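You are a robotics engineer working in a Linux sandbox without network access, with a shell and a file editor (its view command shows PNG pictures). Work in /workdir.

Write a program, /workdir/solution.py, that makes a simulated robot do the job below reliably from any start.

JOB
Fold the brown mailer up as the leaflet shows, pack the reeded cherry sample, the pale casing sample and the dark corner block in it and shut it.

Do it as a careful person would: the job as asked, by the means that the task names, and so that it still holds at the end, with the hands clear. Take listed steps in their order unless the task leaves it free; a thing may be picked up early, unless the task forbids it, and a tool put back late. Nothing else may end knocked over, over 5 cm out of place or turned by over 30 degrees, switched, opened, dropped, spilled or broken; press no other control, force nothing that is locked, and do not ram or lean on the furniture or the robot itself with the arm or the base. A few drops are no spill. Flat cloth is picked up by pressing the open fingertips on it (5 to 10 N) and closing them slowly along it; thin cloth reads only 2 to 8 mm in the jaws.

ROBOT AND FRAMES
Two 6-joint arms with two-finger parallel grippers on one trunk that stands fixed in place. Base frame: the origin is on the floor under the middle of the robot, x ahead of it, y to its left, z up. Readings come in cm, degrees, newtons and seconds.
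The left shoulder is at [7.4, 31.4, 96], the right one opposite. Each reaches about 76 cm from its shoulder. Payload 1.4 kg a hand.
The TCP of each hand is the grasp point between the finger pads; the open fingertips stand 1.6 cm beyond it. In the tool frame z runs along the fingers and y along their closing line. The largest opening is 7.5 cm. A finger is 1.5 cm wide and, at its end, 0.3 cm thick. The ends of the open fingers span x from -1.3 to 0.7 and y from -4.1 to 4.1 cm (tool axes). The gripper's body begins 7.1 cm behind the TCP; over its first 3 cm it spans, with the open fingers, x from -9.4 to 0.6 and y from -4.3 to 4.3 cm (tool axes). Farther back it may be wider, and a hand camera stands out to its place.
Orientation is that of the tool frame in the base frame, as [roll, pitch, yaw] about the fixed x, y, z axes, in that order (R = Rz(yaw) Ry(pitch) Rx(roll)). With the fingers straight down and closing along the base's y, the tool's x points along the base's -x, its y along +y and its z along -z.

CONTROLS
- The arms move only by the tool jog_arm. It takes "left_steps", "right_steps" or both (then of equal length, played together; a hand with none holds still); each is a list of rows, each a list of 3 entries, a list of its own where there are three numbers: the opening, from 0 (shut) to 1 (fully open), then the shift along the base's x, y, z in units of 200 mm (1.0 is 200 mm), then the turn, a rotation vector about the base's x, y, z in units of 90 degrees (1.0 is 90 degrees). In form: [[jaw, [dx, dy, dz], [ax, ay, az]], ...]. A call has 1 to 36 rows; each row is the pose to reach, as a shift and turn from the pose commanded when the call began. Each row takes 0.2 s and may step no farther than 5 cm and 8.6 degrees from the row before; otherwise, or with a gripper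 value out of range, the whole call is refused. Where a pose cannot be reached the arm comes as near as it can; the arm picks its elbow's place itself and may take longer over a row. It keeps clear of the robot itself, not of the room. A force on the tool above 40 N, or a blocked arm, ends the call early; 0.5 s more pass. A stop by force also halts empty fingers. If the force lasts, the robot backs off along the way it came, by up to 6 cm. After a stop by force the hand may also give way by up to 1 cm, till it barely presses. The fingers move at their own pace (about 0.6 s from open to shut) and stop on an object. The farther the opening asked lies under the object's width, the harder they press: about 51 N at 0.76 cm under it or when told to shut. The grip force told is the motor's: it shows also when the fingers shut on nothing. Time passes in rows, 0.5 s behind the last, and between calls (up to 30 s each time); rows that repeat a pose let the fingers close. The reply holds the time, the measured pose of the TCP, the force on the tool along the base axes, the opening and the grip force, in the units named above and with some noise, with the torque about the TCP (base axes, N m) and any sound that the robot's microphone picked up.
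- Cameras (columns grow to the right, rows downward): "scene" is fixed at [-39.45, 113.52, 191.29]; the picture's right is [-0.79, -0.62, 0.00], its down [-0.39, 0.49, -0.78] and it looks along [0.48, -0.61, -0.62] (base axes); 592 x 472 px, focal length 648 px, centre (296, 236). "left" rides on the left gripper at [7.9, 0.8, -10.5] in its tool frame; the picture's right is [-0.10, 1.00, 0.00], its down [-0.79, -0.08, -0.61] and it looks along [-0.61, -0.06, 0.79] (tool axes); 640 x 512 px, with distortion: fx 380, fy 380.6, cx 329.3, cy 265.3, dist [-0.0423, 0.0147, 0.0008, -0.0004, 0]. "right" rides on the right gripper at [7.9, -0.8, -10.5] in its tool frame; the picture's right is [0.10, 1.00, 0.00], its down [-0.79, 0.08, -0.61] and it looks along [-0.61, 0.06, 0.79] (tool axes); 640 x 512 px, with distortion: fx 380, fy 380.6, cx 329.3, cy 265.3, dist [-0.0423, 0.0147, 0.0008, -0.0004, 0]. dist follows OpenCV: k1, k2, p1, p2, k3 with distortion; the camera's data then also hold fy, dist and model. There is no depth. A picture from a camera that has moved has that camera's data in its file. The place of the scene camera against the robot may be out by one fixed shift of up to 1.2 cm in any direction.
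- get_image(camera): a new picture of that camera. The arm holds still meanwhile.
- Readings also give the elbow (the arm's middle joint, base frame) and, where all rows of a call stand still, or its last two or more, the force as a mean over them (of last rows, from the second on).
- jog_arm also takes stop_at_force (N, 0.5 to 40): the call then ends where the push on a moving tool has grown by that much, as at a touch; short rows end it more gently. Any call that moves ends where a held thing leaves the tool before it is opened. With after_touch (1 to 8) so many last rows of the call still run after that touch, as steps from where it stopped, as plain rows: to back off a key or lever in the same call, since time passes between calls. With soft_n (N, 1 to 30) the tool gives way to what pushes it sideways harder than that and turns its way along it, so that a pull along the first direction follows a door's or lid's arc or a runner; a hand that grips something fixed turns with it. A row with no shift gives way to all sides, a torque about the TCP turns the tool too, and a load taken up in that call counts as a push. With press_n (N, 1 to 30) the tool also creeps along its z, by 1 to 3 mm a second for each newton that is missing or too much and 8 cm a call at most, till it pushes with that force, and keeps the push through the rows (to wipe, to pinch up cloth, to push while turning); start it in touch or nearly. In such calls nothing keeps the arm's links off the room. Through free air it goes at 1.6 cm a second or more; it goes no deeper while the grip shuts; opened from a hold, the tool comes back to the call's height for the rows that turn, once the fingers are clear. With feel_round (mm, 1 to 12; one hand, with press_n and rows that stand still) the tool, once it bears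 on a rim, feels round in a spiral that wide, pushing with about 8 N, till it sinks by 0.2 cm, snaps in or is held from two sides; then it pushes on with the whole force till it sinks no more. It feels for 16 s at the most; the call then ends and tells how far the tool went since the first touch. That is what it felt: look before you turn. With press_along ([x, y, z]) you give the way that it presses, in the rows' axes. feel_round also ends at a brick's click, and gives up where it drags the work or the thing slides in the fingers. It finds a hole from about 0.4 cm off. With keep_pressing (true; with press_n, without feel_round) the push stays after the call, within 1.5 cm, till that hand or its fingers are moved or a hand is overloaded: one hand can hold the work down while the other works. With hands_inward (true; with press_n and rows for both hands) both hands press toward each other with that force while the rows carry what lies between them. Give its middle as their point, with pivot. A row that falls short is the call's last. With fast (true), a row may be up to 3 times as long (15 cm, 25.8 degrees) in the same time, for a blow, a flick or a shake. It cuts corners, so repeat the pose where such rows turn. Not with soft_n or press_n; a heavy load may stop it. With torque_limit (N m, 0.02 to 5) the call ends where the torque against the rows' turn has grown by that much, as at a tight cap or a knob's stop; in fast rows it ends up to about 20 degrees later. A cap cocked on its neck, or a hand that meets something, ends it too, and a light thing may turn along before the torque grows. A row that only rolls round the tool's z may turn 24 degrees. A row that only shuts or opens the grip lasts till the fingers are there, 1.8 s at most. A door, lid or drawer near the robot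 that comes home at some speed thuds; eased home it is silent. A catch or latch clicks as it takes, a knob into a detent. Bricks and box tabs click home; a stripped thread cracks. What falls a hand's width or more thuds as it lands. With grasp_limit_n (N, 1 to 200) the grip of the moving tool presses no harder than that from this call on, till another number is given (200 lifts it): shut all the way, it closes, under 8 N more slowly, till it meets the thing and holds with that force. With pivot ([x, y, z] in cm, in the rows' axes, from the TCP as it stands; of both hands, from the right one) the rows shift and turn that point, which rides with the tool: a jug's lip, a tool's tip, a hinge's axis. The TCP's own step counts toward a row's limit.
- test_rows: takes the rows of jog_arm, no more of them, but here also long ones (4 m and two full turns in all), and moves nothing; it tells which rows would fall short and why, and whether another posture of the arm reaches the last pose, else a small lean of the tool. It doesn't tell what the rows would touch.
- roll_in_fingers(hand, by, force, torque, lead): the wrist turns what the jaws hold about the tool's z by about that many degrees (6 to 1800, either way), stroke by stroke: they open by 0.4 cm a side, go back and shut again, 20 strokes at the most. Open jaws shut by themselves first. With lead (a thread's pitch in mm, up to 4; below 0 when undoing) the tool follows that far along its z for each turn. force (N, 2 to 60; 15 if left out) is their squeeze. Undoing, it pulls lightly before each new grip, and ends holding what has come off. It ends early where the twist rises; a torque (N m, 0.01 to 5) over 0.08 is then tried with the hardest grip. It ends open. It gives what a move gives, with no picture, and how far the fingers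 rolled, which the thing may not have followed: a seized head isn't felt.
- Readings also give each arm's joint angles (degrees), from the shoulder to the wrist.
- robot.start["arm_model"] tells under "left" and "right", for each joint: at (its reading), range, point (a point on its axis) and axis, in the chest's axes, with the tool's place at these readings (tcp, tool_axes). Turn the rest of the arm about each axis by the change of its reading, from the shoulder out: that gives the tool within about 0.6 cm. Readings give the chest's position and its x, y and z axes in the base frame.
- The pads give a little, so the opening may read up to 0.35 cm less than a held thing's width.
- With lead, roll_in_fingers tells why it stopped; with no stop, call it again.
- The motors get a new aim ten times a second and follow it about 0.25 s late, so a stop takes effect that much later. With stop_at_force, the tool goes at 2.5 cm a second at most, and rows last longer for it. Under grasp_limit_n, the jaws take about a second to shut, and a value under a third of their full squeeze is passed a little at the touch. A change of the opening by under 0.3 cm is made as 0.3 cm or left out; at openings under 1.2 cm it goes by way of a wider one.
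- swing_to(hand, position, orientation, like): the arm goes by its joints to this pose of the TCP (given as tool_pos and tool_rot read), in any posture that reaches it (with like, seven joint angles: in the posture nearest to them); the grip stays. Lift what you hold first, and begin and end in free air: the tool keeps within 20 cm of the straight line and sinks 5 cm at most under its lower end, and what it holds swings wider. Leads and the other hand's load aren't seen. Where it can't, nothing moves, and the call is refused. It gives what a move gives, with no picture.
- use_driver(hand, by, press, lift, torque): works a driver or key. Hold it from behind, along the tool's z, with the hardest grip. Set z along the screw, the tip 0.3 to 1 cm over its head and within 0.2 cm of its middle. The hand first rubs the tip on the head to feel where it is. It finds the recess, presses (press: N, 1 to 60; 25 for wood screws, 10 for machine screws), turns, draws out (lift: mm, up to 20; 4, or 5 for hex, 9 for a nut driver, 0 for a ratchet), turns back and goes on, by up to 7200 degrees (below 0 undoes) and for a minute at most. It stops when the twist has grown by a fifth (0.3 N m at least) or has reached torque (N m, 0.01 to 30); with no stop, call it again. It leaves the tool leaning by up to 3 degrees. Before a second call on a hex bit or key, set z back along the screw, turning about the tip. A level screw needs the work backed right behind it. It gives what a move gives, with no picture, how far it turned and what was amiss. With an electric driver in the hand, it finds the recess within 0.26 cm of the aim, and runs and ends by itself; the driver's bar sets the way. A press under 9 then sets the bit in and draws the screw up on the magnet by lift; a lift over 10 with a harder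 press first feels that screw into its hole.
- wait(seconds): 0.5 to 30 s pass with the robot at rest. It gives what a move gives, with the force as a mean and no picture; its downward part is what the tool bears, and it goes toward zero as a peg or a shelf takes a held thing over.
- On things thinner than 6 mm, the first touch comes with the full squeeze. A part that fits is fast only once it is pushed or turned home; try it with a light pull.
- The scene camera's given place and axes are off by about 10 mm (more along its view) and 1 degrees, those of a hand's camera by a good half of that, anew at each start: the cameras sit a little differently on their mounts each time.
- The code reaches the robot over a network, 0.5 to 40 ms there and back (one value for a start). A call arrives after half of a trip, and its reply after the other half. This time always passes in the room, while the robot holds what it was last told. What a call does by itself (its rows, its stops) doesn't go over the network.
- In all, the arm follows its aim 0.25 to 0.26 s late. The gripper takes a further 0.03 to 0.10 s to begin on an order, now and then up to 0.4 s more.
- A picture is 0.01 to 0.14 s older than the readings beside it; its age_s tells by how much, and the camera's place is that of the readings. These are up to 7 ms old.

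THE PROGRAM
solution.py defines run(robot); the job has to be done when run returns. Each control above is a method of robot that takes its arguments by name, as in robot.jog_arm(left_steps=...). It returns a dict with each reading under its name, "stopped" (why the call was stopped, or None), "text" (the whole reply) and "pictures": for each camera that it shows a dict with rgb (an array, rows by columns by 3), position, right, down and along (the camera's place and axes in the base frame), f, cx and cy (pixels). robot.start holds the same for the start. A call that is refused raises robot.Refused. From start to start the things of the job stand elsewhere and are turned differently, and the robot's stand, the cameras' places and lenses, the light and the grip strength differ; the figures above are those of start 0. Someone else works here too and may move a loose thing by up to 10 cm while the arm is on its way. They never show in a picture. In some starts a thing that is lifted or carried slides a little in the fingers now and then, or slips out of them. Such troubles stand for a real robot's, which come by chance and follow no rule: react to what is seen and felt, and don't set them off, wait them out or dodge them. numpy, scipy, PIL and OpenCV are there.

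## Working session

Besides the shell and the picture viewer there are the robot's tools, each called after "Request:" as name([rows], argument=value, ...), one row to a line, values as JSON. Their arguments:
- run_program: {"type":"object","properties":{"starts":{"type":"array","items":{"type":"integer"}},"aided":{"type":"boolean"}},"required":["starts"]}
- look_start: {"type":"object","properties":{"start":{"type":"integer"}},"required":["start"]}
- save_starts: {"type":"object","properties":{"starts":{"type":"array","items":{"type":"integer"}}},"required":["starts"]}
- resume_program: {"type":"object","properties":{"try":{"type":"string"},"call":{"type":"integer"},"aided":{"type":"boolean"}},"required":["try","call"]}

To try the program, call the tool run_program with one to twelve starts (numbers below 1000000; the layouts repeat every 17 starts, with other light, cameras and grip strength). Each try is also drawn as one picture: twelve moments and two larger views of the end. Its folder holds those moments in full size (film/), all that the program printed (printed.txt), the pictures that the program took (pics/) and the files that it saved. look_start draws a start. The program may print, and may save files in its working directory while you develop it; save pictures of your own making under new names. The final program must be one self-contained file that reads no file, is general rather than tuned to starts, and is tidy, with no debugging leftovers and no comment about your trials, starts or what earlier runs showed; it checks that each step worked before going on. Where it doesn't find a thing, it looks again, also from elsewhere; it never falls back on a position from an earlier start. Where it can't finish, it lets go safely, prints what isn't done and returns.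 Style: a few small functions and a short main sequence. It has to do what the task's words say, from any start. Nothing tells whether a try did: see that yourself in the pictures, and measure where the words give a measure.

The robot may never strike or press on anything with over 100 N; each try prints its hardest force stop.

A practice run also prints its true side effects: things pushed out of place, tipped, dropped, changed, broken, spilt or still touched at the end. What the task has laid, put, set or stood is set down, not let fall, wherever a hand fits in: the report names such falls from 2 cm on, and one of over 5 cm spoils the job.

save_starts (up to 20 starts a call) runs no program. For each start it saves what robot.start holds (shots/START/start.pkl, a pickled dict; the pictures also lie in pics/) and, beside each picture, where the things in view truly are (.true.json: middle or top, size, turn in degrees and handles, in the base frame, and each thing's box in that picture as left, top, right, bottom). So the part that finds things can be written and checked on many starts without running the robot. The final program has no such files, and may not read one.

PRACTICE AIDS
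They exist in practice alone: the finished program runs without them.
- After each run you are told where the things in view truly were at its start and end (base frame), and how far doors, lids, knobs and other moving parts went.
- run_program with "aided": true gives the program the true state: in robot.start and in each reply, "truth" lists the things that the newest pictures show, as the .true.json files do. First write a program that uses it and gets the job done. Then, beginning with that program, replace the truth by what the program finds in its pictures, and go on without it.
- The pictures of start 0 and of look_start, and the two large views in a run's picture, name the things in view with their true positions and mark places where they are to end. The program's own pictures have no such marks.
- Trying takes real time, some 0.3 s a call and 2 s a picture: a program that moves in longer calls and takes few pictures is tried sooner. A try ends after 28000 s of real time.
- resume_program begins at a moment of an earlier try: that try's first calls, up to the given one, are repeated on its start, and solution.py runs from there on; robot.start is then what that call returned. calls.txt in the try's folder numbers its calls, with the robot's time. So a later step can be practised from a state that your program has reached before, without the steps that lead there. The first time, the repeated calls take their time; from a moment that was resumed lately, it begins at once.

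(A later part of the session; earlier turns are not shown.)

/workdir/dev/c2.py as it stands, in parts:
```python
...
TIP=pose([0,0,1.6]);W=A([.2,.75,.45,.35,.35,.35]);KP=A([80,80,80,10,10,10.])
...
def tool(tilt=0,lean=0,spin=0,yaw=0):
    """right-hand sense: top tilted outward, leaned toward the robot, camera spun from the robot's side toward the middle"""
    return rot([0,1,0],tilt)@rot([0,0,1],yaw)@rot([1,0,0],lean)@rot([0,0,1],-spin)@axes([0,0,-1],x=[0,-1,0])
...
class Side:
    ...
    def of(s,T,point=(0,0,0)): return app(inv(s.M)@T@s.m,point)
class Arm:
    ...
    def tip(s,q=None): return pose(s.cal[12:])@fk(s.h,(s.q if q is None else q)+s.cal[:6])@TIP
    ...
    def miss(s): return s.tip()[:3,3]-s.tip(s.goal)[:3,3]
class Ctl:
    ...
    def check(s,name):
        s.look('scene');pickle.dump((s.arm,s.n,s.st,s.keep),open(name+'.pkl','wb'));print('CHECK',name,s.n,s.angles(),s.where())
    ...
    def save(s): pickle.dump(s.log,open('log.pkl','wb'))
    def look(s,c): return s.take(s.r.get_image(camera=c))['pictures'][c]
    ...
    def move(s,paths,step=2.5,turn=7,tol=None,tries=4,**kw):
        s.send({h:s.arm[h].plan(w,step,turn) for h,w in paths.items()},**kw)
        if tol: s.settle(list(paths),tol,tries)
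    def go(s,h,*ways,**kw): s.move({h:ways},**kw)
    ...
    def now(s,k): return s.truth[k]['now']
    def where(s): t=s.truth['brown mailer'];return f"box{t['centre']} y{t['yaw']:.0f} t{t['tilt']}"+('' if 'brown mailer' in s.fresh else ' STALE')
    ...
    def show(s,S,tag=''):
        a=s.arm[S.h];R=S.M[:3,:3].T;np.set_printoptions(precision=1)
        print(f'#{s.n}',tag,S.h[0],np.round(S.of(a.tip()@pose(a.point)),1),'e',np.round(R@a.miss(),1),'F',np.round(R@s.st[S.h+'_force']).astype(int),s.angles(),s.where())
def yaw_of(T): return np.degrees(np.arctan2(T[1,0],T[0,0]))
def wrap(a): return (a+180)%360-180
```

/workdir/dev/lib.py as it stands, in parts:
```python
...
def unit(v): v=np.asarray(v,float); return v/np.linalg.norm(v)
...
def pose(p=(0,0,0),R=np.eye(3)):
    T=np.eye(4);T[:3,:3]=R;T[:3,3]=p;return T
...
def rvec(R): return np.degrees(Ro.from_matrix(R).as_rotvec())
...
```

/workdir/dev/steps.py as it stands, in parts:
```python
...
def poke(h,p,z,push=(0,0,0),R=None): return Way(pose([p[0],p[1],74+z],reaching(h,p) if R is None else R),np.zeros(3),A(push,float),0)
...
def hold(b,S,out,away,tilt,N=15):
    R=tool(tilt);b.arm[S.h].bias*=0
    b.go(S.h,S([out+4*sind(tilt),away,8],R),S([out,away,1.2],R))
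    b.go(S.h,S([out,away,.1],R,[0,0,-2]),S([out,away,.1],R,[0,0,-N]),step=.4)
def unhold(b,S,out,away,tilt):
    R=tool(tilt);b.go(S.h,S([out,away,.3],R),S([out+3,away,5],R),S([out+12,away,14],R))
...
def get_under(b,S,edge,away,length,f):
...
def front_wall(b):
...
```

```bash
cd /workdir; cat dev/steps.py; echo ------; cat solution.py; echo -----; cat dev/vis.py; echo ----; cat dev/mont.py; ls runs; ls tmp
```

```text
from c2 import *
cosd=lambda a:np.cos(np.radians(a));sind=lambda a:np.sin(np.radians(a))
def reaching(h,p,least=15):
    d=A(p[:2])-[6,30*SIGN[h]];lean=np.clip((np.linalg.norm(d)-42)*2,least,38);u=A([*unit(d),0])
    return axes(u*sind(lean)-A([0,0,cosd(lean)]),x=-u)
def poke(h,p,z,push=(0,0,0),R=None): return Way(pose([p[0],p[1],74+z],reaching(h,p) if R is None else R),np.zeros(3),A(push,float),0)
def drag(b,goal,N=5):
    for i in range(8):
        box=b.box();turn=wrap(yaw_of(goal)-yaw_of(box));print('drag',b.where())
        if abs(turn)<4 and np.linalg.norm(box[:2,3]-goal[:2,3])<1.5: return
        turn=turn/np.ceil(abs(turn)/62+1e-6);c=app(box,[0,3,0]);shift=app(goal,[0,3,0])-c
        spot=lambda h,t:c+shift*t+rot([0,0,1],turn*(t-.5))@[0,9*SIGN[h],0]
        b.move({h:[poke(h,spot(h,0),6),poke(h,spot(h,0),1.2)] for h in H})
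        b.move({h:[poke(h,spot(h,0),.1,[0,0,-N])] for h in H},step=.4)
        ts=np.linspace(0,1,12)[1:]
        b.move({h:[poke(h,spot(h,t),.1,.35*N*unit(spot(h,t)-spot(h,t-.01))-[0,0,N]) for t in ts] for h in H},step=1.5)
        b.move({h:[poke(h,spot(h,1),.1,[0,0,-N]),poke(h,spot(h,1),1),poke(h,spot(h,1),6)] for h in H})
def hold(b,S,out,away,tilt,N=15):
    R=tool(tilt);b.arm[S.h].bias*=0
    b.go(S.h,S([out+4*sind(tilt),away,8],R),S([out,away,1.2],R))
    b.go(S.h,S([out,away,.1],R,[0,0,-2]),S([out,away,.1],R,[0,0,-N]),step=.4)
def unhold(b,S,out,away,tilt):
    R=tool(tilt);b.go(S.h,S([out,away,.3],R),S([out+3,away,5],R),S([out+12,away,14],R))
JAW=.6
def get_under(b,S,edge,away,length,f):
    P=lambda x,z,tilt=7,lean=-6,yaw=14,f=0,fz=0:S([edge+x,away,z],tool(tilt,lean,0,yaw),[-f,0,fz],JAW,pad(JAW,-.54))
    back=lambda z:np.sqrt(length**2-z*z)-length
    h=S.h;a=b.arm[h];a.bias*=0
    b.go(h,P(2.5,6),P(1,1))
    b.go(h,P(1,-.4,fz=-.5),step=.3);z=S.of(a.tip()@pose(a.point))[2]
    b.go(h,P(0,z-.25,f=f,fz=-.5),step=.2);b.show(S,'pre')
    b.go(h,P(back(1),1,f=f),P(back(2.2),2.2,f=f),step=.3);b.show(S,'lift')
    b.go(h,P(back(2.2),2.2,7,33,f=f),P(back(2.2),2.2,25,33,-8,f=f),P(back(3.3)-.2,3.3,55,33,-8,f=f*.8),turn=4);b.show(S,'screw')
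    b.go(h,P(back(3.3)-2.2,2.2,55,0,0,f=1),step=.5);b.show(S,'in')
def crease(S,hinge,away,r,a,tilt,K,jaw=0,down=.3):
    u=A([cosd(a),0,sind(a)]);n=A([-sind(a),0,cosd(a)]);F=K*(.4*a+6)/r
    return S(A([hinge,away,.15])+r*u-.15*n,tool(tilt),F*(n-down*u),jaw,pad(jaw))
def front_wall(b):
    box=b.box();L,R=Side('left',box),Side('right',box)
    b.go('left',L([18,3,14],tool(7),jaw=JAW));hold(b,R,2.5,3,45,18);b.look('left')
    get_under(b,L,11.95,3.5,6.3,6)
    if b.now('front wall')<15: return False
    C=lambda a,tilt,down=.3:crease(L,5.65,3.5,4.5,a,tilt,K,JAW,down);K=1.
    for a,tilt in((45,55),(65,48),(90,35),(115,25)):
        b.go('left',C(a,tilt),step=.5);b.show(L,a)
    b.go('left',C(122,22,.8),step=.5);b.show(L,122)
    unhold(b,R,2.5,3,45);b.show(L,'alone')
    for a,tilt,d in((135,15,.7),(150,8,.45),(157,5,.35)):
        b.go('left',C(a,tilt,d),step=.5);b.show(L,a)
    b.settle(['left'],.15);b.wait(3);b.show(L,'held');b.look('left')
    K=0;b.go('left',C(140,10),C(115,15),C(90,15),C(75,15),L([8,3.5,12],tool(15),jaw=JAW),step=.7);b.show(L,'free')
    return True
------
import sys; sys.path.insert(0,'/workdir/dev')
from steps import *
def run(robot):
    b=Ctl(robot,16)
    try:
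        drag(b,pose([41,1,74],rot([0,0,1],180)));b.check('o1')
        front_wall(b);b.check('front')
    except Trouble as e: print('TROUBLE',e)
    b.save()
-----
from lib import *
from scipy.optimize import least_squares
from scipy.ndimage import map_coordinates
HALF=[(0,-10.9),(.55,-11.05),(.92,-11.45),(1.05,-11.95),(9.5,-11.95),(9.5,-11.75),(12.3,-11.6),(14.75,-10.1),(14.75,-6.4),(14.35,-5.98),(14.35,-5.78),(16.13,-5.78),(16.13,-5.35),(23,-5.05),(23,-4),(23.25,-3.9),(23.25,-2),(23,-1.9),(23,1.9),(23.25,2),(23.25,3.9),(23,4),(23,5.05),(16.13,5.35),(16.13,5.78),(14.35,5.78),(14.35,5.98),(14.75,6.4),(14.75,10.1),(12.3,11.6),(9.5,11.75),(9.5,12.4),(11,13.1),(12.1,14),(13,15.1),(14.15,17),(14.15,20.4),(8.7,22.15),(8.7,22.93),(8.2,22.93),(8.2,26.5),(7.93,27.5),(7.2,28.23),(6.2,28.5),(0,28.5)]
SLOT=[(8.9,1.75),(8.9,4.15),(9.4,4.15),(9.4,1.75),(8.9,1.75)]
def samples(step=.5):
    P=[];N=[];S=[];k=0
    for poly in (HALF,SLOT,[(x,-y) for x,y in SLOT[::-1]]):
        for a,b in zip(A(poly[:-1],float),A(poly[1:],float)):
            l=np.linalg.norm(b-a);k+=1
            if l<.55: continue
            d=(b-a)/l;n=max(1,int(l/step))
            for t in (np.arange(n)+.5)/n:
                p=a+d*l*t
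                for s in (1,-1): P.append([s*p[0],p[1],.3]);N.append([s*d[1],-d[0],0]);S.append(k)
    return A(P),A(N),A(S)
def cardness(rgb):
    f=rgb.astype(np.float32);g=cv2.GaussianBlur(f,(0,0),2)[::4,::4].reshape(-1,3)
    g=g[g.sum(1)>150];ch=np.log(g[:,0]+1)-np.log(g[:,1]+1);tab=np.median(g[ch<np.percentile(ch,8)],0)
    f=f/tab;return f[...,0]-.5*(f[...,1]+f[...,2]),f.mean(2)
def dT(x): return pose(x[:3],Ro.from_rotvec(np.radians(x[3:6])).as_matrix())
def edges(c,card,lum,T,P,N,r):
    u=project(c,P,T);n=project(c,P+.05*N,T)-u
    t=project(c,P+.05*np.cross([0,0,1],N),T)-u;m=np.stack([t[:,1],-t[:,0]],1);m/=np.linalg.norm(m,axis=1)[:,None];m*=np.sign((m*n).sum(1))[:,None]
    s=np.arange(-r-2,r+2.1,.5);q=u[:,None]+m[:,None]*s[None,:,None]
    v=map_coordinates(card,[q[...,1],q[...,0]],order=1,cval=np.nan);l=map_coordinates(lum,[q[...,1],q[...,0]],order=1,cval=np.nan)
    g=np.nan_to_num(v[:,:-4]-v[:,4:]);sc=s[2:-2]
    far=np.minimum(np.arange(g.shape[1])+12,len(s)-1);g=g*(np.nan_to_num(l[:,far])>.4)
    k=np.argmax(g*np.exp(-.5*(sc/r)**2),1);k=np.clip(k,1,g.shape[1]-2);i=np.arange(len(P))
    a,b,d=g[i,k-1],g[i,k],g[i,k+1];off=sc[k]+.5*np.clip(.5*(a-d)/np.minimum(a-2*b+d,-1e-6),-1,1)
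    ok=(b>.12)&(app(inv(T),P)[:,2]>3)
    return u+m*off[:,None],m,ok
def fit(c,T,P,N,rs=(40,30,20,12,8,5,3,3)):
    card,lum=cardness(c['rgb']);card=cv2.GaussianBlur(card,(0,0),.8)
    for r in rs:
        e,m,ok=edges(c,card,lum,T,P,N,r)
        f=lambda x:np.r_[((project(c,P[ok],T@dT(x))-e[ok])*m[ok]).sum(1),x*(r/8 if r>10 else .02)]
        res=least_squares(f,np.zeros(6),loss='cauchy',f_scale=max(.7,r/6));T=T@dT(res.x)
    return T,e,m,ok,f(res.x)[:-6]
def apex(rgb,u,v,r=24):
    """top of a dark finger near (u,v)"""
    u,v=int(u),int(v);g=rgb[v-r:v+r+14,u-r-10:u+r+10].astype(np.float32).mean(2)
    lo=np.percentile(g[-8:],25);hi=np.percentile(g[:12],30)
    if hi<lo*1.5+8: return None
    dark=(g<(lo+hi)/2).astype(np.uint8);dark=cv2.morphologyEx(dark,cv2.MORPH_OPEN,np.ones((3,3),np.uint8))
    n,lab=cv2.connectedComponents(dark);k=np.bincount(lab[-1],minlength=n)[1:]
    if not len(k) or k.max()==0: return None
    m=lab==k.argmax()+1;top=np.nonzero(m.any(1))[0][0]
    if top<4 or top>len(g)-12: return None
    x=int(np.nonzero(m[top+2])[0].mean())
    if x<10 or x>g.shape[1]-11: return None
    w=g[top-3:top+8,x-10:x+11];bg=np.median(w[0]);fg=np.median(w[7:,9:12]);d=np.clip((bg-w)/(bg-fg),0,1);d[d<.12]=0
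    if d[0].sum()>1.5 or d[7].sum()>17: return None
    return A([u-r-10+x-10+(d[3:7].sum(0)@np.arange(21))/d[3:7].sum(),v-r+top-3+6.5-d[:7,8:13].mean(1).sum()])
----
import sys,cv2,numpy as np,glob,os
# usage: mont.py run cols scale names...
rn=sys.argv[1].split(':');run=sorted(glob.glob('/workdir/runs/%03d_%s'%(int(rn[0]),'start'+rn[1] if len(rn)>1 else '*')))[0];cols=int(sys.argv[2]);sc=float(sys.argv[3])
fs=[]
for a in sys.argv[4:]:
    if a=='all': fs+=sorted(glob.glob(run+'/pics/*.png'))[3:]
    elif a.startswith('f'): fs+=sorted(glob.glob(run+'/film/%02d_*.png'%int(a[1:])))
    elif '-' in a:
        lo,hi=map(int,a.split('-'));fs+=[f for f in sorted(glob.glob(run+'/pics/*.png')) if lo<=int(os.path.basename(f).split('_')[0])<=hi]
    elif a.isdigit(): fs+=sorted(glob.glob(run+'/pics/%03d_*.png'%int(a)))
    else: fs+=sorted(glob.glob(run+'/'+a))
T=[]
for f in fs:
    im=cv2.imread(f);k=min(640/im.shape[1],512/im.shape[0],1);im=cv2.resize(im,None,fx=k,fy=k,interpolation=cv2.INTER_AREA) if k<1 else im
    c=np.zeros((512,640,3),np.uint8);c[:im.shape[0],:im.shape[1]]=im
    c=cv2.resize(c,None,fx=sc,fy=sc,interpolation=cv2.INTER_AREA if sc<1 else cv2.INTER_CUBIC)
    cv2.putText(c,os.path.basename(f)[:-4],(4,16),0,.55,(0,255,255),2);T.append(c)
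while len(T)%cols: T.append(T[0]*0)
cv2.imwrite('/workdir/tmp/m.png',np.vstack([np.hstack(T[i:i+cols]) for i in range(0,len(T),cols)]))
print(len(fs))
002_start16
003_start16
004_start16
005_start16
006_start13
006_start16
007_start16
008_start16
009_start16
010_start16
011_start16
012_start16
013_start16
014_start16
015_start16
016_start16
017_start16
018_start16
cal1.pkl
cal1.py
cal2.py
cal3.py
cmp.py
edge.py
fing.py
fkfit.py
geo.py
kin.py
kp.py
leaf.png
lg.py
m.png
rect.py
sc0.png
sc1.png
sc2.png
tips.py
top.py
```

View /workdir/start0/pics/000_scene.png

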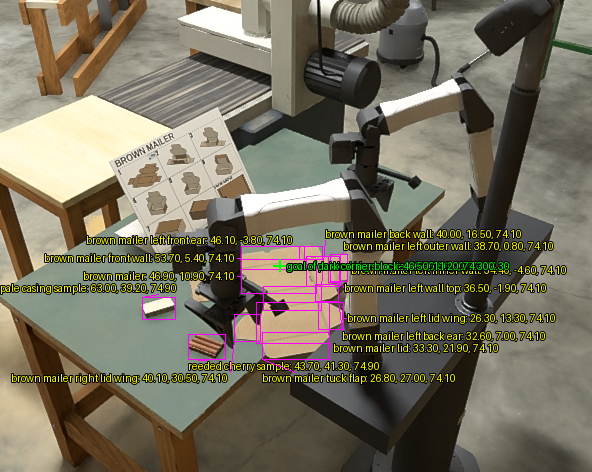

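```bash
cd /workdir; ls runs/018_start16 runs/018_start16/film runs/018_start16/pics; cat runs/018_start16/printed.txt; ls shots/16 shots/16/pics
```

```text
runs/018_start16:
calls.txt
film
film.png
front.pkl
log.pkl
o1.pkl
pics
printed.txt
solution.py

runs/018_start16/film:
00_0s.png
01_7s.png
02_21s.png
03_29s.png
04_36s.png
05_43s.png
06_57s.png
07_59s.png
08_66s.png
09_71s.png
10_81s.png
11_81s.png

runs/018_start16/pics:
000_left.json
000_left.png
000_right.json
000_right.png
000_scene.json
000_scene.png
041_scene.json
041_scene.png
046_left.json
046_left.png
055_scene.json
055_scene.png
drag box[41.6, -4.5, 74.1] y-86 t0
drag box[40.0, -2.9, 74.1] y-105 t0
drag box[39.9, -1.6, 74.1] y-117 t0
drag box[39.8, -1.0, 74.1] y-126 t0
drag box[40.6, -0.5, 74.2] y-143 t0
drag box[40.9, -0.1, 74.1] y-153 t0
drag box[41.1, 0.2, 74.2] y-160 t0
drag box[41.1, 0.4, 74.2] y-164 t0
CHECK o1 33  box[41.1, 0.5, 74.2] y-165 t0
#40 pre l [11.6  3.4 -0.3] e [-0.4 -0.   0.3] F [ 9 -4  4]  box[41.1, 0.5, 74.1] y-165 t0
#41 lift l [8.1 4.3 2.7] e [-3.4  0.8  0.7] F [ 1  0 -2]  box[41.1, 0.5, 74.1] y-165 t0
#42 screw l [9.2 3.1 4.5] e [-1.5 -0.5  1.3] F [-1  0  4]  box[41.1, 0.5, 74.1] y-165 t0
#43 in l [8.5 3.5 2.3] e [-0.3  0.   0.1] F [ 0 -4  2]  box[41.1, 0.5, 74.1] y-165 t0
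CHECK front 44  box[41.1, 0.5, 74.1] y-165 t0
shots/16:
pics
start.pkl

shots/16/pics:
000_left.json
000_left.png
000_left.true.json
000_right.json
000_right.png
000_right.true.json
000_scene.json
000_scene.png
000_scene.true.json
```

View /workdir/tmp/leaf.png

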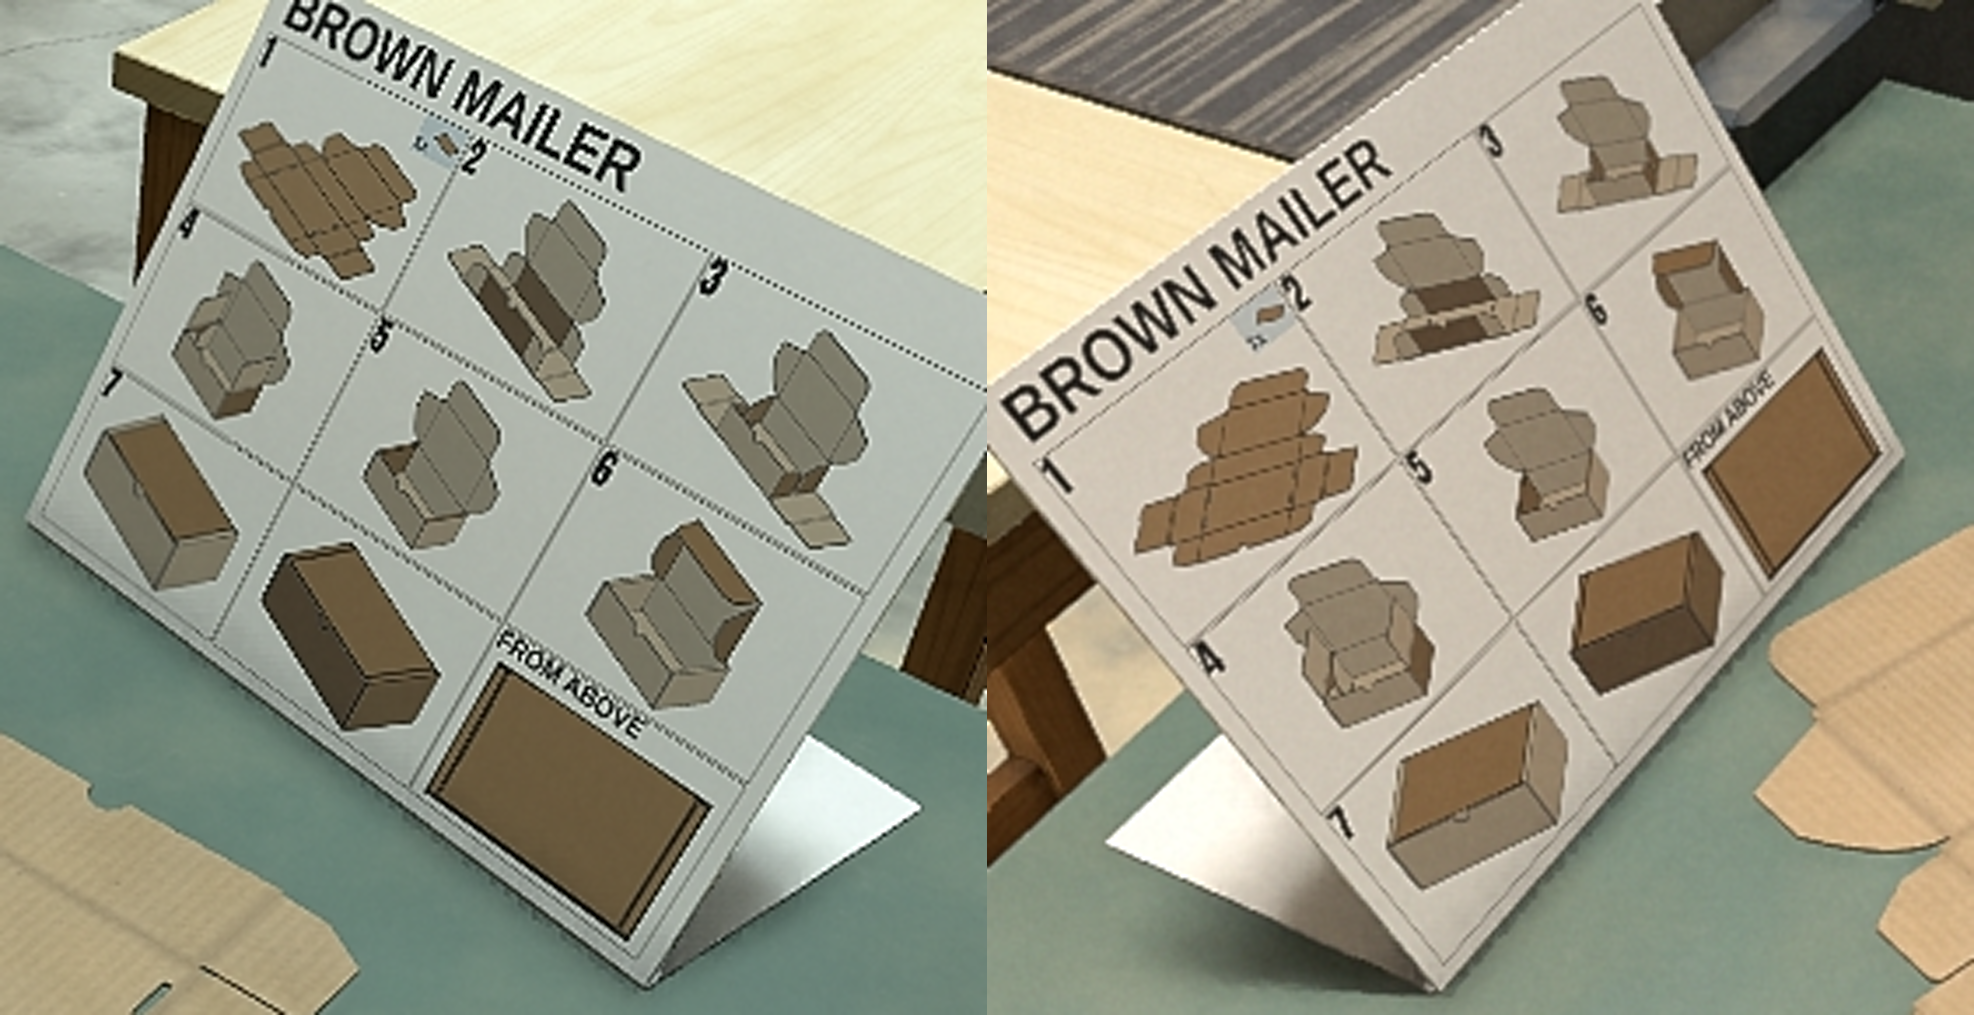

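```bash
cd /workdir; python dev/mont.py 18 3 0.8 f1 f2 f3 f7 f8 f9 46
```

```text
7
```

View /workdir/tmp/m.png

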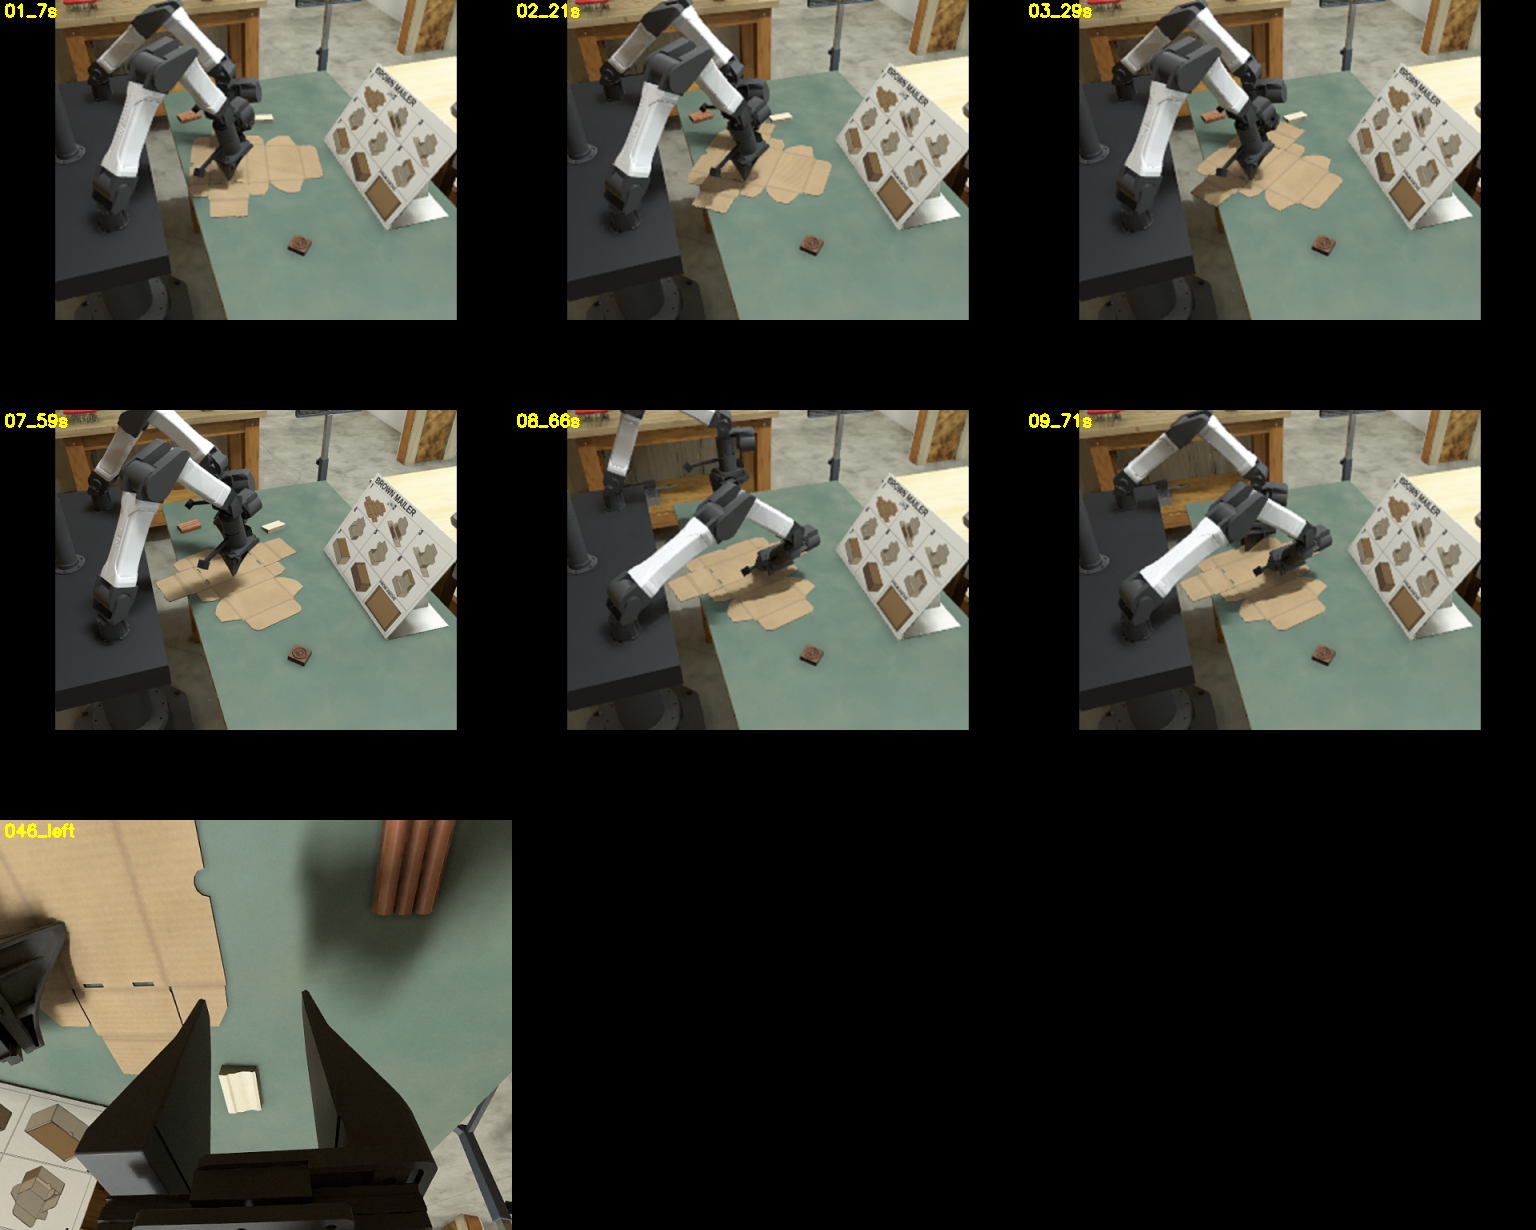

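```bash
cd /workdir; python - <<'E'
import re
s=open('dev/steps.py').read()
a=s.index('def drag');b=s.index('def hold')
s=s[:a]+'''PAIRS=[([18,0],[-18,0]),([0,-9.5],[0,25]),([12.5,-8.8],[-11,18.5]),([-12.5,-8.8],[11,18.5])]
def drag(b,goal,N=5):
    for i in range(8):
        box=b.box();turn=wrap(yaw_of(goal)-yaw_of(box));print('drag',b.where())
        if abs(turn)<4 and np.linalg.norm(box[:2,3]-goal[:2,3])<1.5: return
        turn=turn/np.ceil(abs(turn)/50+1e-6);c=app(box,[0,3,0]);shift=app(goal,[0,3,0])-c
        at=lambda p,t:c+shift*t+rot([0,0,1],turn*t)@(app(box,[*p,0])-c)
        pair=max((q for p in PAIRS for q in (p,p[::-1])),key=lambda p:unit(at(p[0],.5)-at(p[1],.5))[1])
        spot=lambda h,t:at(pair[H.index(h)],t)
        b.move({h:[poke(h,spot(h,0),6),poke(h,spot(h,0),1.2)] for h in H})
        b.move({h:[poke(h,spot(h,0),.1,[0,0,-N])] for h in H},step=.4)
        ts=np.linspace(0,1,12)[1:]
        b.move({h:[poke(h,spot(h,t),.1,.5*N*unit(spot(h,t)-spot(h,t-.01))-[0,0,N]) for t in ts] for h in H},step=1.5)
        print(pair,turn,[b.arm[h].miss() for h in H])
        b.move({h:[poke(h,spot(h,1),.1,[0,0,-N]),poke(h,spot(h,1),1),poke(h,spot(h,1),6)] for h in H})
'''+s[b:]
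s=s.replace('''hold(b,R,2.5,3,45,18);b.look('left')
    get_under(b,L,11.95,3.5,6.3,6)
    if b.now('front wall')<15: return False
''','''hold(b,R,9,3,25,14);b.look('left')
    get_under(b,L,11.95,3.5,17.6,4)
    if b.truth['brown mailer']['tilt']<2: return False
    b.go('right',R([9,3,.3],tool(25)),R([9,3,4],tool(25)));hold(b,R,2.5,3,45,15);b.show(L,'base')
''')
open('dev/steps.py','w').write(s)
E
```

```text
(no output)
```

Request:
run_program(starts=[16], aided=true)

```text
start 16: the program ran to its end; ended at 8 s after 3 calls; force stops 0; side effects: sample box right inner is still touched; sample box left inner is still touched; picture: runs/019_start16/film.png
truly, at the start (base frame, cm): brown mailer middle [41.6, -4.5, 74.1], turned -86.0 degrees; reeded cherry sample middle [33.2, 26.8, 74.9], turned 104.0 degrees; brown mailer inside top [42.0, -4.5, 74.3], turned -86.0 degrees; pale casing sample middle [57.8, 17.8, 74.9], turned -105.0 degrees; dark corner block middle [48.6, -40.5, 74.9], turned -137.0 degrees; brown mailer right front ear middle [33.8, -17.1, 74.1], turned to -0.0 degrees (shut 90.0, open 0.0); brown mailer right outer wall middle [42.5, -17.5, 74.1], turned to -0.0 degrees (shut 90.0, open 0.0); brown mailer right wall top middle [42.8, -20.9, 74.1], turned to 0.0 degrees (shut 90.0, open 0.0); brown mailer right inner wall middle [43.1, -24.4, 74.1], turned to 0.0 degrees (shut 90.0, open 0.0); brown mailer front wall middle [32.8, -5.2, 74.1], turned to 0.0 degrees (shut 90.0, open 0.0); brown mailer right back ear middle [51.1, -15.8, 74.1], turned to 0.0 degrees (shut 90.0, open 0.0); brown mailer left front ear middle [32.0, 6.8, 74.1], turned to -0.0 degrees (shut 90.0, open 0.0); brown mailer left inner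 wall middle [40.1, 15.4, 74.1], turned to 0.0 degrees (shut 90.0, open 0.0); brown mailer left wall top middle [40.3, 11.9, 74.1], turned to 0.0 degrees (shut 90.0, open 0.0); brown mailer left outer wall middle [40.6, 8.5, 74.1], turned to -0.0 degrees (shut 90.0, open 0.0); brown mailer back wall middle [50.4, -3.8, 74.1], turned to -0.0 degrees (shut 90.0, open 0.0)
truly, at the end (base frame, cm): brown mailer middle [41.2, -3.0, 74.2], turned -115.0 degrees; reeded cherry sample middle [33.2, 26.8, 74.9], turned 104.0 degrees; brown mailer inside top [41.6, -3.2, 74.3], turned -115.0 degrees; pale casing sample middle [59.0, 17.7, 74.9], turned -98.0 degrees; dark corner block middle [48.6, -40.5, 74.9], turned -137.0 degrees; brown mailer left inner wall middle [49.6, 15.0, 74.1], turned to 0.1 degrees (shut 90.0, open 0.0); brown mailer left wall top middle [48.1, 11.9, 74.1], turned to -0.1 degrees (shut 90.0, open 0.0); brown mailer right wall top middle [34.3, -18.0, 74.1], turned to -0.2 degrees (shut 90.0, open 0.0); brown mailer right inner wall middle [32.9, -21.1, 74.1], turned to 0.2 degrees (shut 90.0, open 0.0); brown mailer right outer wall middle [35.8, -14.8, 74.2], turned to 0.0 degrees (shut 90.0, open 0.0); brown mailer left outer wall middle [46.7, 8.8, 74.2], turned to -0.0 degrees (shut 90.0, open 0.0); brown mailer right front ear middle [28.3, -10.3, 74.2], turned to 0.0 degrees (shut 90.0, open 0.0); brown mailer left back ear middle [54.1, 4.2, 74.2], turned to 0.0 degrees (shut 90.0, open 0.0); brown mailer left front ear middle [38.4, 11.5, 74.2], turned to 0.0 degrees (shut 90.0, open 0.0); brown mailer right back ear middle [44.0, -17.6, 74.2], turned to 0.0 degrees (shut 90.0, open 0.0); brown mailer left lid wing middle [61.7, -0.4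, 74.2], turned to 0.0 degrees (shut 90.0, open 0.0)
truly, parts that move: brown mailer right front ear turns from 90 (shut) to 0 (open) degrees: -0 at the start, -0 to -0 on the way, 0 at the end; brown mailer right outer wall turns from 90 (shut) to 0 (open) degrees: -0 at the start, -0 to -0 on the way, 0 at the end; brown mailer right wall top turns from 90 (shut) to 0 (open) degrees: 0 at the start, -0.2 to 0 on the way, -0.2 at the end; brown mailer right inner wall turns from 90 (shut) to 0 (open) degrees: 0 at the start, 0 to 0.3 on the way, 0.2 at the end; brown mailer front wall turns from 90 (shut) to 0 (open) degrees: 0 at the start, 0 to 0 on the way, 0 at the end; brown mailer right back ear turns from 90 (shut) to 0 (open) degrees: 0 at the start, 0 to 0 on the way, 0 at the end; brown mailer left front ear turns from 90 (shut) to 0 (open) degrees: -0 at the start, -0 to -0 on the way, 0 at the end; brown mailer left inner wall turns from 90 (shut) to 0 (open) degrees: 0 at the start, 0 to 0.2 on the way, 0.1 at the end
drag box[41.6, -4.5, 74.1] y-86 t0
TROUBLE call 3: [('right hand out of reach, approached as far as the arm can', "row 16 (row 16: the arm would meet the robot's body; short by 0.5 cm and 1.0 degrees)")]
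```

```bash
cd /workdir; cat > solution.py <<'E'
import sys; sys.path.insert(0,'/workdir/dev')
from steps import *
import re
def run(robot):
    b=Ctl(robot,-1)
    h='right';c=b.arm[h].sent;S=Side(h,pose([0,0,74],rot([0,0,1],-90)))
    first=True
    for name,R in(('down',tool()),('lean15',tool(0,15)),('lean30',tool(0,30)),('tilt45',tool(45)),('t55l33',tool(55,33,0,-8)),('spin90',tool(0,0,90)),('spin-90',tool(0,0,-90)),('spin90l30',tool(0,30,90)),('spin-60',tool(0,10,-60))):
        out=[]
        for y in(5,22):
          for z in(0,7,14):
            Ts=[S([y,x,z],R).T@inv(TIP) for x in range(44,11,-1)]
            rows=[[0.,((T[:3,3]-c[:3,3])/20).tolist(),(rvec(T[:3,:3]@c[:3,:3].T)/90).tolist()] for T in Ts]
            r=robot.test_rows(right_steps=rows)
            if first: print(r.keys(),r['text'][:900]);first=False
            m=re.search(r'[Rr]ows? (\d+)',r['text']);out.append(45-int(m.group(1)) if m else None)
        print(name,out)
E
```

```text
(no output)
```

Request:
run_program(starts=[16], aided=true)

```text
start 16: the program ran to its end; ended at 2 s after 54 calls; force stops 0; side effects: none; picture: runs/020_start16/film.png
truly, at the start (base frame, cm): brown mailer middle [41.6, -4.5, 74.1], turned -86.0 degrees; reeded cherry sample middle [33.2, 26.8, 74.9], turned 104.0 degrees; brown mailer inside top [42.0, -4.5, 74.3], turned -86.0 degrees; pale casing sample middle [57.8, 17.8, 74.9], turned -105.0 degrees; dark corner block middle [48.6, -40.5, 74.9], turned -137.0 degrees; brown mailer right front ear middle [33.8, -17.1, 74.1], turned to -0.0 degrees (shut 90.0, open 0.0); brown mailer right outer wall middle [42.5, -17.5, 74.1], turned to -0.0 degrees (shut 90.0, open 0.0); brown mailer right wall top middle [42.8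, -20.9, 74.1], turned to 0.0 degrees (shut 90.0, open 0.0); brown mailer right inner wall middle [43.1, -24.4, 74.1], turned to 0.0 degrees (shut 90.0, open 0.0); brown mailer front wall middle [32.8, -5.2, 74.1], turned to 0.0 degrees (shut 90.0, open 0.0); brown mailer right back ear middle [51.1, -15.8, 74.1], turned to 0.0 degrees (shut 90.0, open 0.0); brown mailer left front ear middle [32.0, 6.8, 74.1], turned to -0.0 degrees (shut 90.0, open 0.0); brown mailer left inner wall middle [40.1, 15.4, 74.1], turned to 0.0 degrees (shut 90.0, open 0.0); brown mailer left wall top middle [40.3, 11.9, 74.1], turned to 0.0 degrees (shut 90.0, open 0.0); brown mailer left outer wall middle [40.6, 8.5, 74.1], turned to -0.0 degrees (shut 90.0, open 0.0); brown mailer back wall middle [50.4, -3.8, 74.1], turned to -0.0 degrees (shut 90.0, open 0.0)
truly, at the end (base frame, cm): brown mailer middle [41.6, -4.5, 74.1], turned -86.0 degrees; reeded cherry sample middle [33.2, 26.8, 74.9], turned 104.0 degrees; brown mailer inside top [42.0, -4.5, 74.3], turned -86.0 degrees; pale casing sample middle [57.8, 17.8, 74.9], turned -105.0 degrees; dark corner block middle [48.6, -40.5, 74.9], turned -137.0 degrees; brown mailer right front ear middle [33.8, -17.1, 74.1], turned to -0.0 degrees (shut 90.0, open 0.0); brown mailer right outer wall middle [42.5, -17.5, 74.1], turned to -0.0 degrees (shut 90.0, open 0.0); brown mailer right wall top middle [42.8, -20.9, 74.1], turned to 0.0 degrees (shut 90.0, open 0.0); brown mailer right inner wall middle [43.1, -24.4, 74.1], turned to 0.0 degrees (shut 90.0, open 0.0); brown mailer front wall middle [32.8, -5.2, 74.1], turned to 0.0 degrees (shut 90.0, open 0.0); brown mailer right back ear middle [51.1, -15.8, 74.1], turned to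 0.0 degrees (shut 90.0, open 0.0); brown mailer left front ear middle [32.0, 6.8, 74.1], turned to -0.0 degrees (shut 90.0, open 0.0); brown mailer left inner wall middle [40.1, 15.4, 74.1], turned to 0.0 degrees (shut 90.0, open 0.0); brown mailer left wall top middle [40.3, 11.9, 74.1], turned to 0.0 degrees (shut 90.0, open 0.0); brown mailer left outer wall middle [40.6, 8.5, 74.1], turned to -0.0 degrees (shut 90.0, open 0.0); brown mailer back wall middle [50.4, -3.8, 74.1], turned to -0.0 degrees (shut 90.0, open 0.0)
truly, parts that move: brown mailer right front ear turns from 90 (shut) to 0 (open) degrees: -0 at the start, -0 to -0 on the way, -0 at the end; brown mailer right outer wall turns from 90 (shut) to 0 (open) degrees: -0 at the start, -0 to -0 on the way, -0 at the end; brown mailer right wall top turns from 90 (shut) to 0 (open) degrees: 0 at the start, 0 to 0 on the way, 0 at the end; brown mailer right inner wall turns from 90 (shut) to 0 (open) degrees: 0 at the start, 0 to 0 on the way, 0 at the end; brown mailer front wall turns from 90 (shut) to 0 (open) degrees: 0 at the start, 0 to 0 on the way, 0 at the end; brown mailer right back ear turns from 90 (shut) to 0 (open) degrees: 0 at the start, 0 to 0 on the way, 0 at the end; brown mailer left front ear turns from 90 (shut) to 0 (open) degrees: -0 at the start, -0 to -0 on the way, -0 at the end; brown mailer left inner wall turns from 90 (shut) to 0 (open) degrees: 0 at the start, 0 to 0 on the way, 0 at the end
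dict_keys(['stopped', 'text', 'right hand would fall short', 'truth', 'pictures']) right hand would fall short: row 29, 30, 31, 32, 33 (row 29: the arm would meet the robot's body; short by 1.1 cm and 0.0 degrees; no clear posture reaches the last pose from here)
down [16, 16, None, 19, 16, 12]
lean15 [29, 18, None, 29, 18, 14]
lean30 [31, 19, None, 31, 25, 24]
tilt45 [26, 16, 16, 26, 19, 22]
t55l33 [31, 32, 19, 31, 32, 26]
spin90 [43, 43, 43, 22, 21, 18]
spin-90 [22, 21, 27, 22, 21, 13]
spin90l30 [44, 44, 44, 28, 25, 20]
spin-60 [23, 22, None, 23, 22, 18]
```

```bash
cd /workdir
sed -i 's/def reaching(h,p,least=15)/def reaching(h,p,least=0)/' dev/steps.py
cat > solution.py <<'E'
import sys; sys.path.insert(0,'/workdir/dev')
from steps import *
def run(robot):
    b=Ctl(robot,16)
    try:
        drag(b,pose([41,1,74],rot([0,0,1],180)));b.check('o1')
        front_wall(b);b.check('front')
    except Trouble as e: print('TROUBLE',e)
    b.save()
E
```

```text
(no output)
```

Request:
run_program(starts=[16], aided=true)

```text
start 16: the program ran to its end; ended at 63 s after 32 calls; force stops 0; side effects: sample box back is still touched; picture: runs/021_start16/film.png
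truly, at the start (base frame, cm): brown mailer middle [41.6, -4.5, 74.1], turned -86.0 degrees; reeded cherry sample middle [33.2, 26.8, 74.9], turned 104.0 degrees; brown mailer inside top [42.0, -4.5, 74.3], turned -86.0 degrees; pale casing sample middle [57.8, 17.8, 74.9], turned -105.0 degrees; dark corner block middle [48.6, -40.5, 74.9], turned -137.0 degrees; brown mailer right front ear middle [33.8, -17.1, 74.1], turned to -0.0 degrees (shut 90.0, open 0.0); brown mailer right outer wall middle [42.5, -17.5, 74.1], turned to -0.0 degrees (shut 90.0, open 0.0); brown mailer right wall top middle [42.8, -20.9, 74.1], turned to 0.0 degrees (shut 90.0, open 0.0); brown mailer right inner wall middle [43.1, -24.4, 74.1], turned to 0.0 degrees (shut 90.0, open 0.0); brown mailer front wall middle [32.8, -5.2, 74.1], turned to 0.0 degrees (shut 90.0, open 0.0); brown mailer right back ear middle [51.1, -15.8, 74.1], turned to 0.0 degrees (shut 90.0, open 0.0); brown mailer left front ear middle [32.0, 6.8, 74.1], turned to -0.0 degrees (shut 90.0, open 0.0); brown mailer left inner wall middle [40.1, 15.4, 74.1], turned to 0.0 degrees (shut 90.0, open 0.0); brown mailer left wall top middle [40.3, 11.9, 74.1], turned to 0.0 degrees (shut 90.0, open 0.0); brown mailer left outer wall middle [40.6, 8.5, 74.1], turned to -0.0 degrees (shut 90.0, open 0.0); brown mailer back wall middle [50.4, -3.8, 74.1], turned to -0.0 degrees (shut 90.0, open 0.0)
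truly, at the end (base frame, cm): brown mailer middle [41.0, 0.8, 74.2], turned -179.0 degrees; reeded cherry sample middle [33.2, 26.8, 74.9], turned 104.0 degrees; brown mailer inside top [41.0, 0.4, 74.3], turned -179.0 degrees; pale casing sample middle [61.4, 17.8, 74.9], turned -81.0 degrees; dark corner block middle [48.6, -40.5, 74.9], turned -137.0 degrees; brown mailer back wall middle [41.1, -8.0, 74.1], turned to 0.1 degrees (shut 90.0, open 0.0); brown mailer front wall middle [40.9, 9.6, 74.2], turned to 0.9 degrees (shut 90.0, open 0.0); brown mailer lid middle [41.3, -16.6, 74.2], turned to 0.1 degrees (shut 90.0, open 0.0); brown mailer left back ear middle [53.1, -7.7, 74.2], turned to 0.1 degrees (shut 90.0, open 0.0); brown mailer left front ear middle [52.9, 9.6, 74.2], turned to 0.1 degrees (shut 90.0, open 0.0); brown mailer left lid wing middle [52.3, -16.5, 74.2], turned to 0.1 degrees (shut 90.0, open 0.0); brown mailer left outer wall middle [54.0, 1.0, 74.2], turned to 0.1 degrees (shut 90.0, open 0.0); brown mailer right back ear middle [29.1, -8.0, 74.2], turned to 0.1 degrees (shut 90.0, open 0.0); brown mailer right front ear middle [28.9, 9.3, 74.2], turned to 0.1 degrees (shut 90.0, open 0.0); brown mailer right lid wing middle [30.2, -16.8, 74.2], turned to 0.1 degrees (shut 90.0, open 0.0); brown mailer tuck flap middle [41.4, -24.9, 74.2], turned to -0.0 degrees (shut 90.0, open 0.0)
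truly, parts that move: brown mailer right front ear turns from 90 (shut) to 0 (open) degrees: -0 at the start, -0 to 0.1 on the way, 0.1 at the end; brown mailer right outer wall turns from 90 (shut) to 0 (open) degrees: -0 at the start, -0 to -0 on the way, 0 at the end; brown mailer right wall top turns from 90 (shut) to 0 (open) degrees: 0 at the start, -0.2 to 0.3 on the way, 0.3 at the end; brown mailer right inner wall turns from 90 (shut) to 0 (open) degrees: 0 at the start, 0 to 0.2 on the way, 0.1 at the end; brown mailer front wall turns from 90 (shut) to 0 (open) degrees: 0 at the start, 0 to 1.6 on the way, 0.9 at the end; brown mailer right back ear turns from 90 (shut) to 0 (open) degrees: 0 at the start, 0 to 0.1 on the way, 0.1 at the end; brown mailer left front ear turns from 90 (shut) to 0 (open) degrees: -0 at the start, -0.1 to 0.1 on the way, 0.1 at the end; brown mailer left inner wall turns from 90 (shut) to 0 (open) degrees: 0 at the start, 0 to 0.2 on the way, 0.1 at the end
drag box[41.6, -4.5, 74.1] y-86 t0
([-18, 0], [18, 0]) -47.0 [array([ 0.1 , -0.18, -0.15]), array([ 0.03, -0.11,  0.07])]
drag box[40.2, -2.0, 74.2] y-119 t0
([-12.5, -8.8], [11, 18.5]) -30.5 [array([-0.22,  0.04, -0.23]), array([-0.45, -0.14, -0.06])]
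drag box[39.8, -0.5, 74.2] y-143 t0
([0, -9.5], [0, 25]) -37.0 [array([ 0.07,  0.18, -0.18]), array([-0.53,  0.13, -0.05])]
drag box[40.8, 0.4, 74.2] y-164 t0
([0, -9.5], [0, 25]) -16.0 [array([-0.1 ,  0.38, -0.19]), array([-0.39,  0.01, -0.08])]
drag box[41.0, 0.7, 74.1] y-174 t0
([0, -9.5], [0, 25]) -6.0 [array([-0.03,  0.58, -0.19]), array([-0.46,  0.06, -0.09])]
drag box[41.0, 0.8, 74.1] y-179 t0
CHECK o1 21  box[41.0, 0.8, 74.1] y-179 t0
#28 pre l [11.6  3.5 -0.3] e [-0.3 -0.   0.3] F [3 2 1]  box[41.0, 0.8, 74.2] y-179 t0
#29 lift l [11.6  3.5  1.8] e [-0.2  0.  -0.3] F [ 3 -1 -3] bw=6 fw=2 box[41.0, 0.8, 74.7] y-179 t6
#30 screw l [10.4  2.8  3.6] e [-1.  -0.7  0.4] F [-1 -1  3]  box[41.0, 0.8, 74.2] y-179 t0
#31 in l [9.1 3.4 2.3] e [-0.3 -0.1  0.1] F [ 1 -4  1]  box[41.0, 0.8, 74.2] y-179 t0
CHECK front 32  box[41.0, 0.8, 74.2] y-179 t0
```

```bash
cd /workdir; cat >> dev/steps.py <<'E'
def under2(b,S,edge,away,length,f=4,jaw=.9,H=3.2,turn=6):
    w=3.75*jaw+.12;h=S.h;a=b.arm[h];a.bias*=0
    back=lambda z:np.sqrt(length**2-z*z)-length
    P=lambda x,z,tilt=3,lean=-5,yaw=7,f=0,fz=0:S([edge+x,away+w,z],tool(tilt,lean,90,yaw),[-f,0,fz],jaw,A([.54,w,0]))
    b.go(h,P(2.5,6),P(1,1))
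    b.go(h,P(1,-.4,fz=-.5),step=.3);z=S.of(a.tip()@pose(a.point))[2]
    b.go(h,P(0,z-.25,f=f,fz=-.5),step=.2);b.show(S,'pre')
    b.go(h,P(back(1),1,3,-2,f=f),P(back(H*.7),H*.7,15,12,f=f),P(back(H),H,35,21,5,f=f),P(back(H),H,35,21,-8,f=f*.7),step=.35,turn=turn);b.show(S,'under')
    T=a.tip(a.goal);p=A([.54,-w,-2.2]);c=S.of(T,p)
    b.go(h,S(c,tool(35,21,90,-8),[0,0,0],jaw,p));b.show(S,'rest')
    return c
E
cat > solution.py <<'E'
import sys; sys.path.insert(0,'/workdir/dev')
from steps import *
def run(robot):
    b=Ctl(robot,resume='021_start16/o1')
    try:
        box=b.box();L,R=Side('left',box),Side('right',box)
        b.go('left',L([20,3,14],tool(7,0,90),jaw=.9));hold(b,R,9,2,30,14)
        for i,(away,f) in enumerate(((2,4),(1,3),(3,5.5))):
            under2(b,L,11.95,away,17.6,f)
            if i==0: b.look('left')
            b.go('left',L([17,2,4],tool(20,0,90),jaw=.9))
        b.go('left',L([20,3,14],tool(7),jaw=0));unhold(b,R,9,2,30)
        b.go('right',R([30,3,14],tool(7,0,90),jaw=.9));hold(b,L,-9,2,20,14)
        for i,(away,f) in enumerate(((0,4),(1,3),(-1,5.5))):
            under2(b,R,28.5,away,16.5,f)
            if i==0: b.look('right')
            b.go('right',R([34,2,4],tool(20,0,90),jaw=.9))
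    except Trouble as e: print('TROUBLE',e)
    b.save()
E
```

```text
(no output)
```

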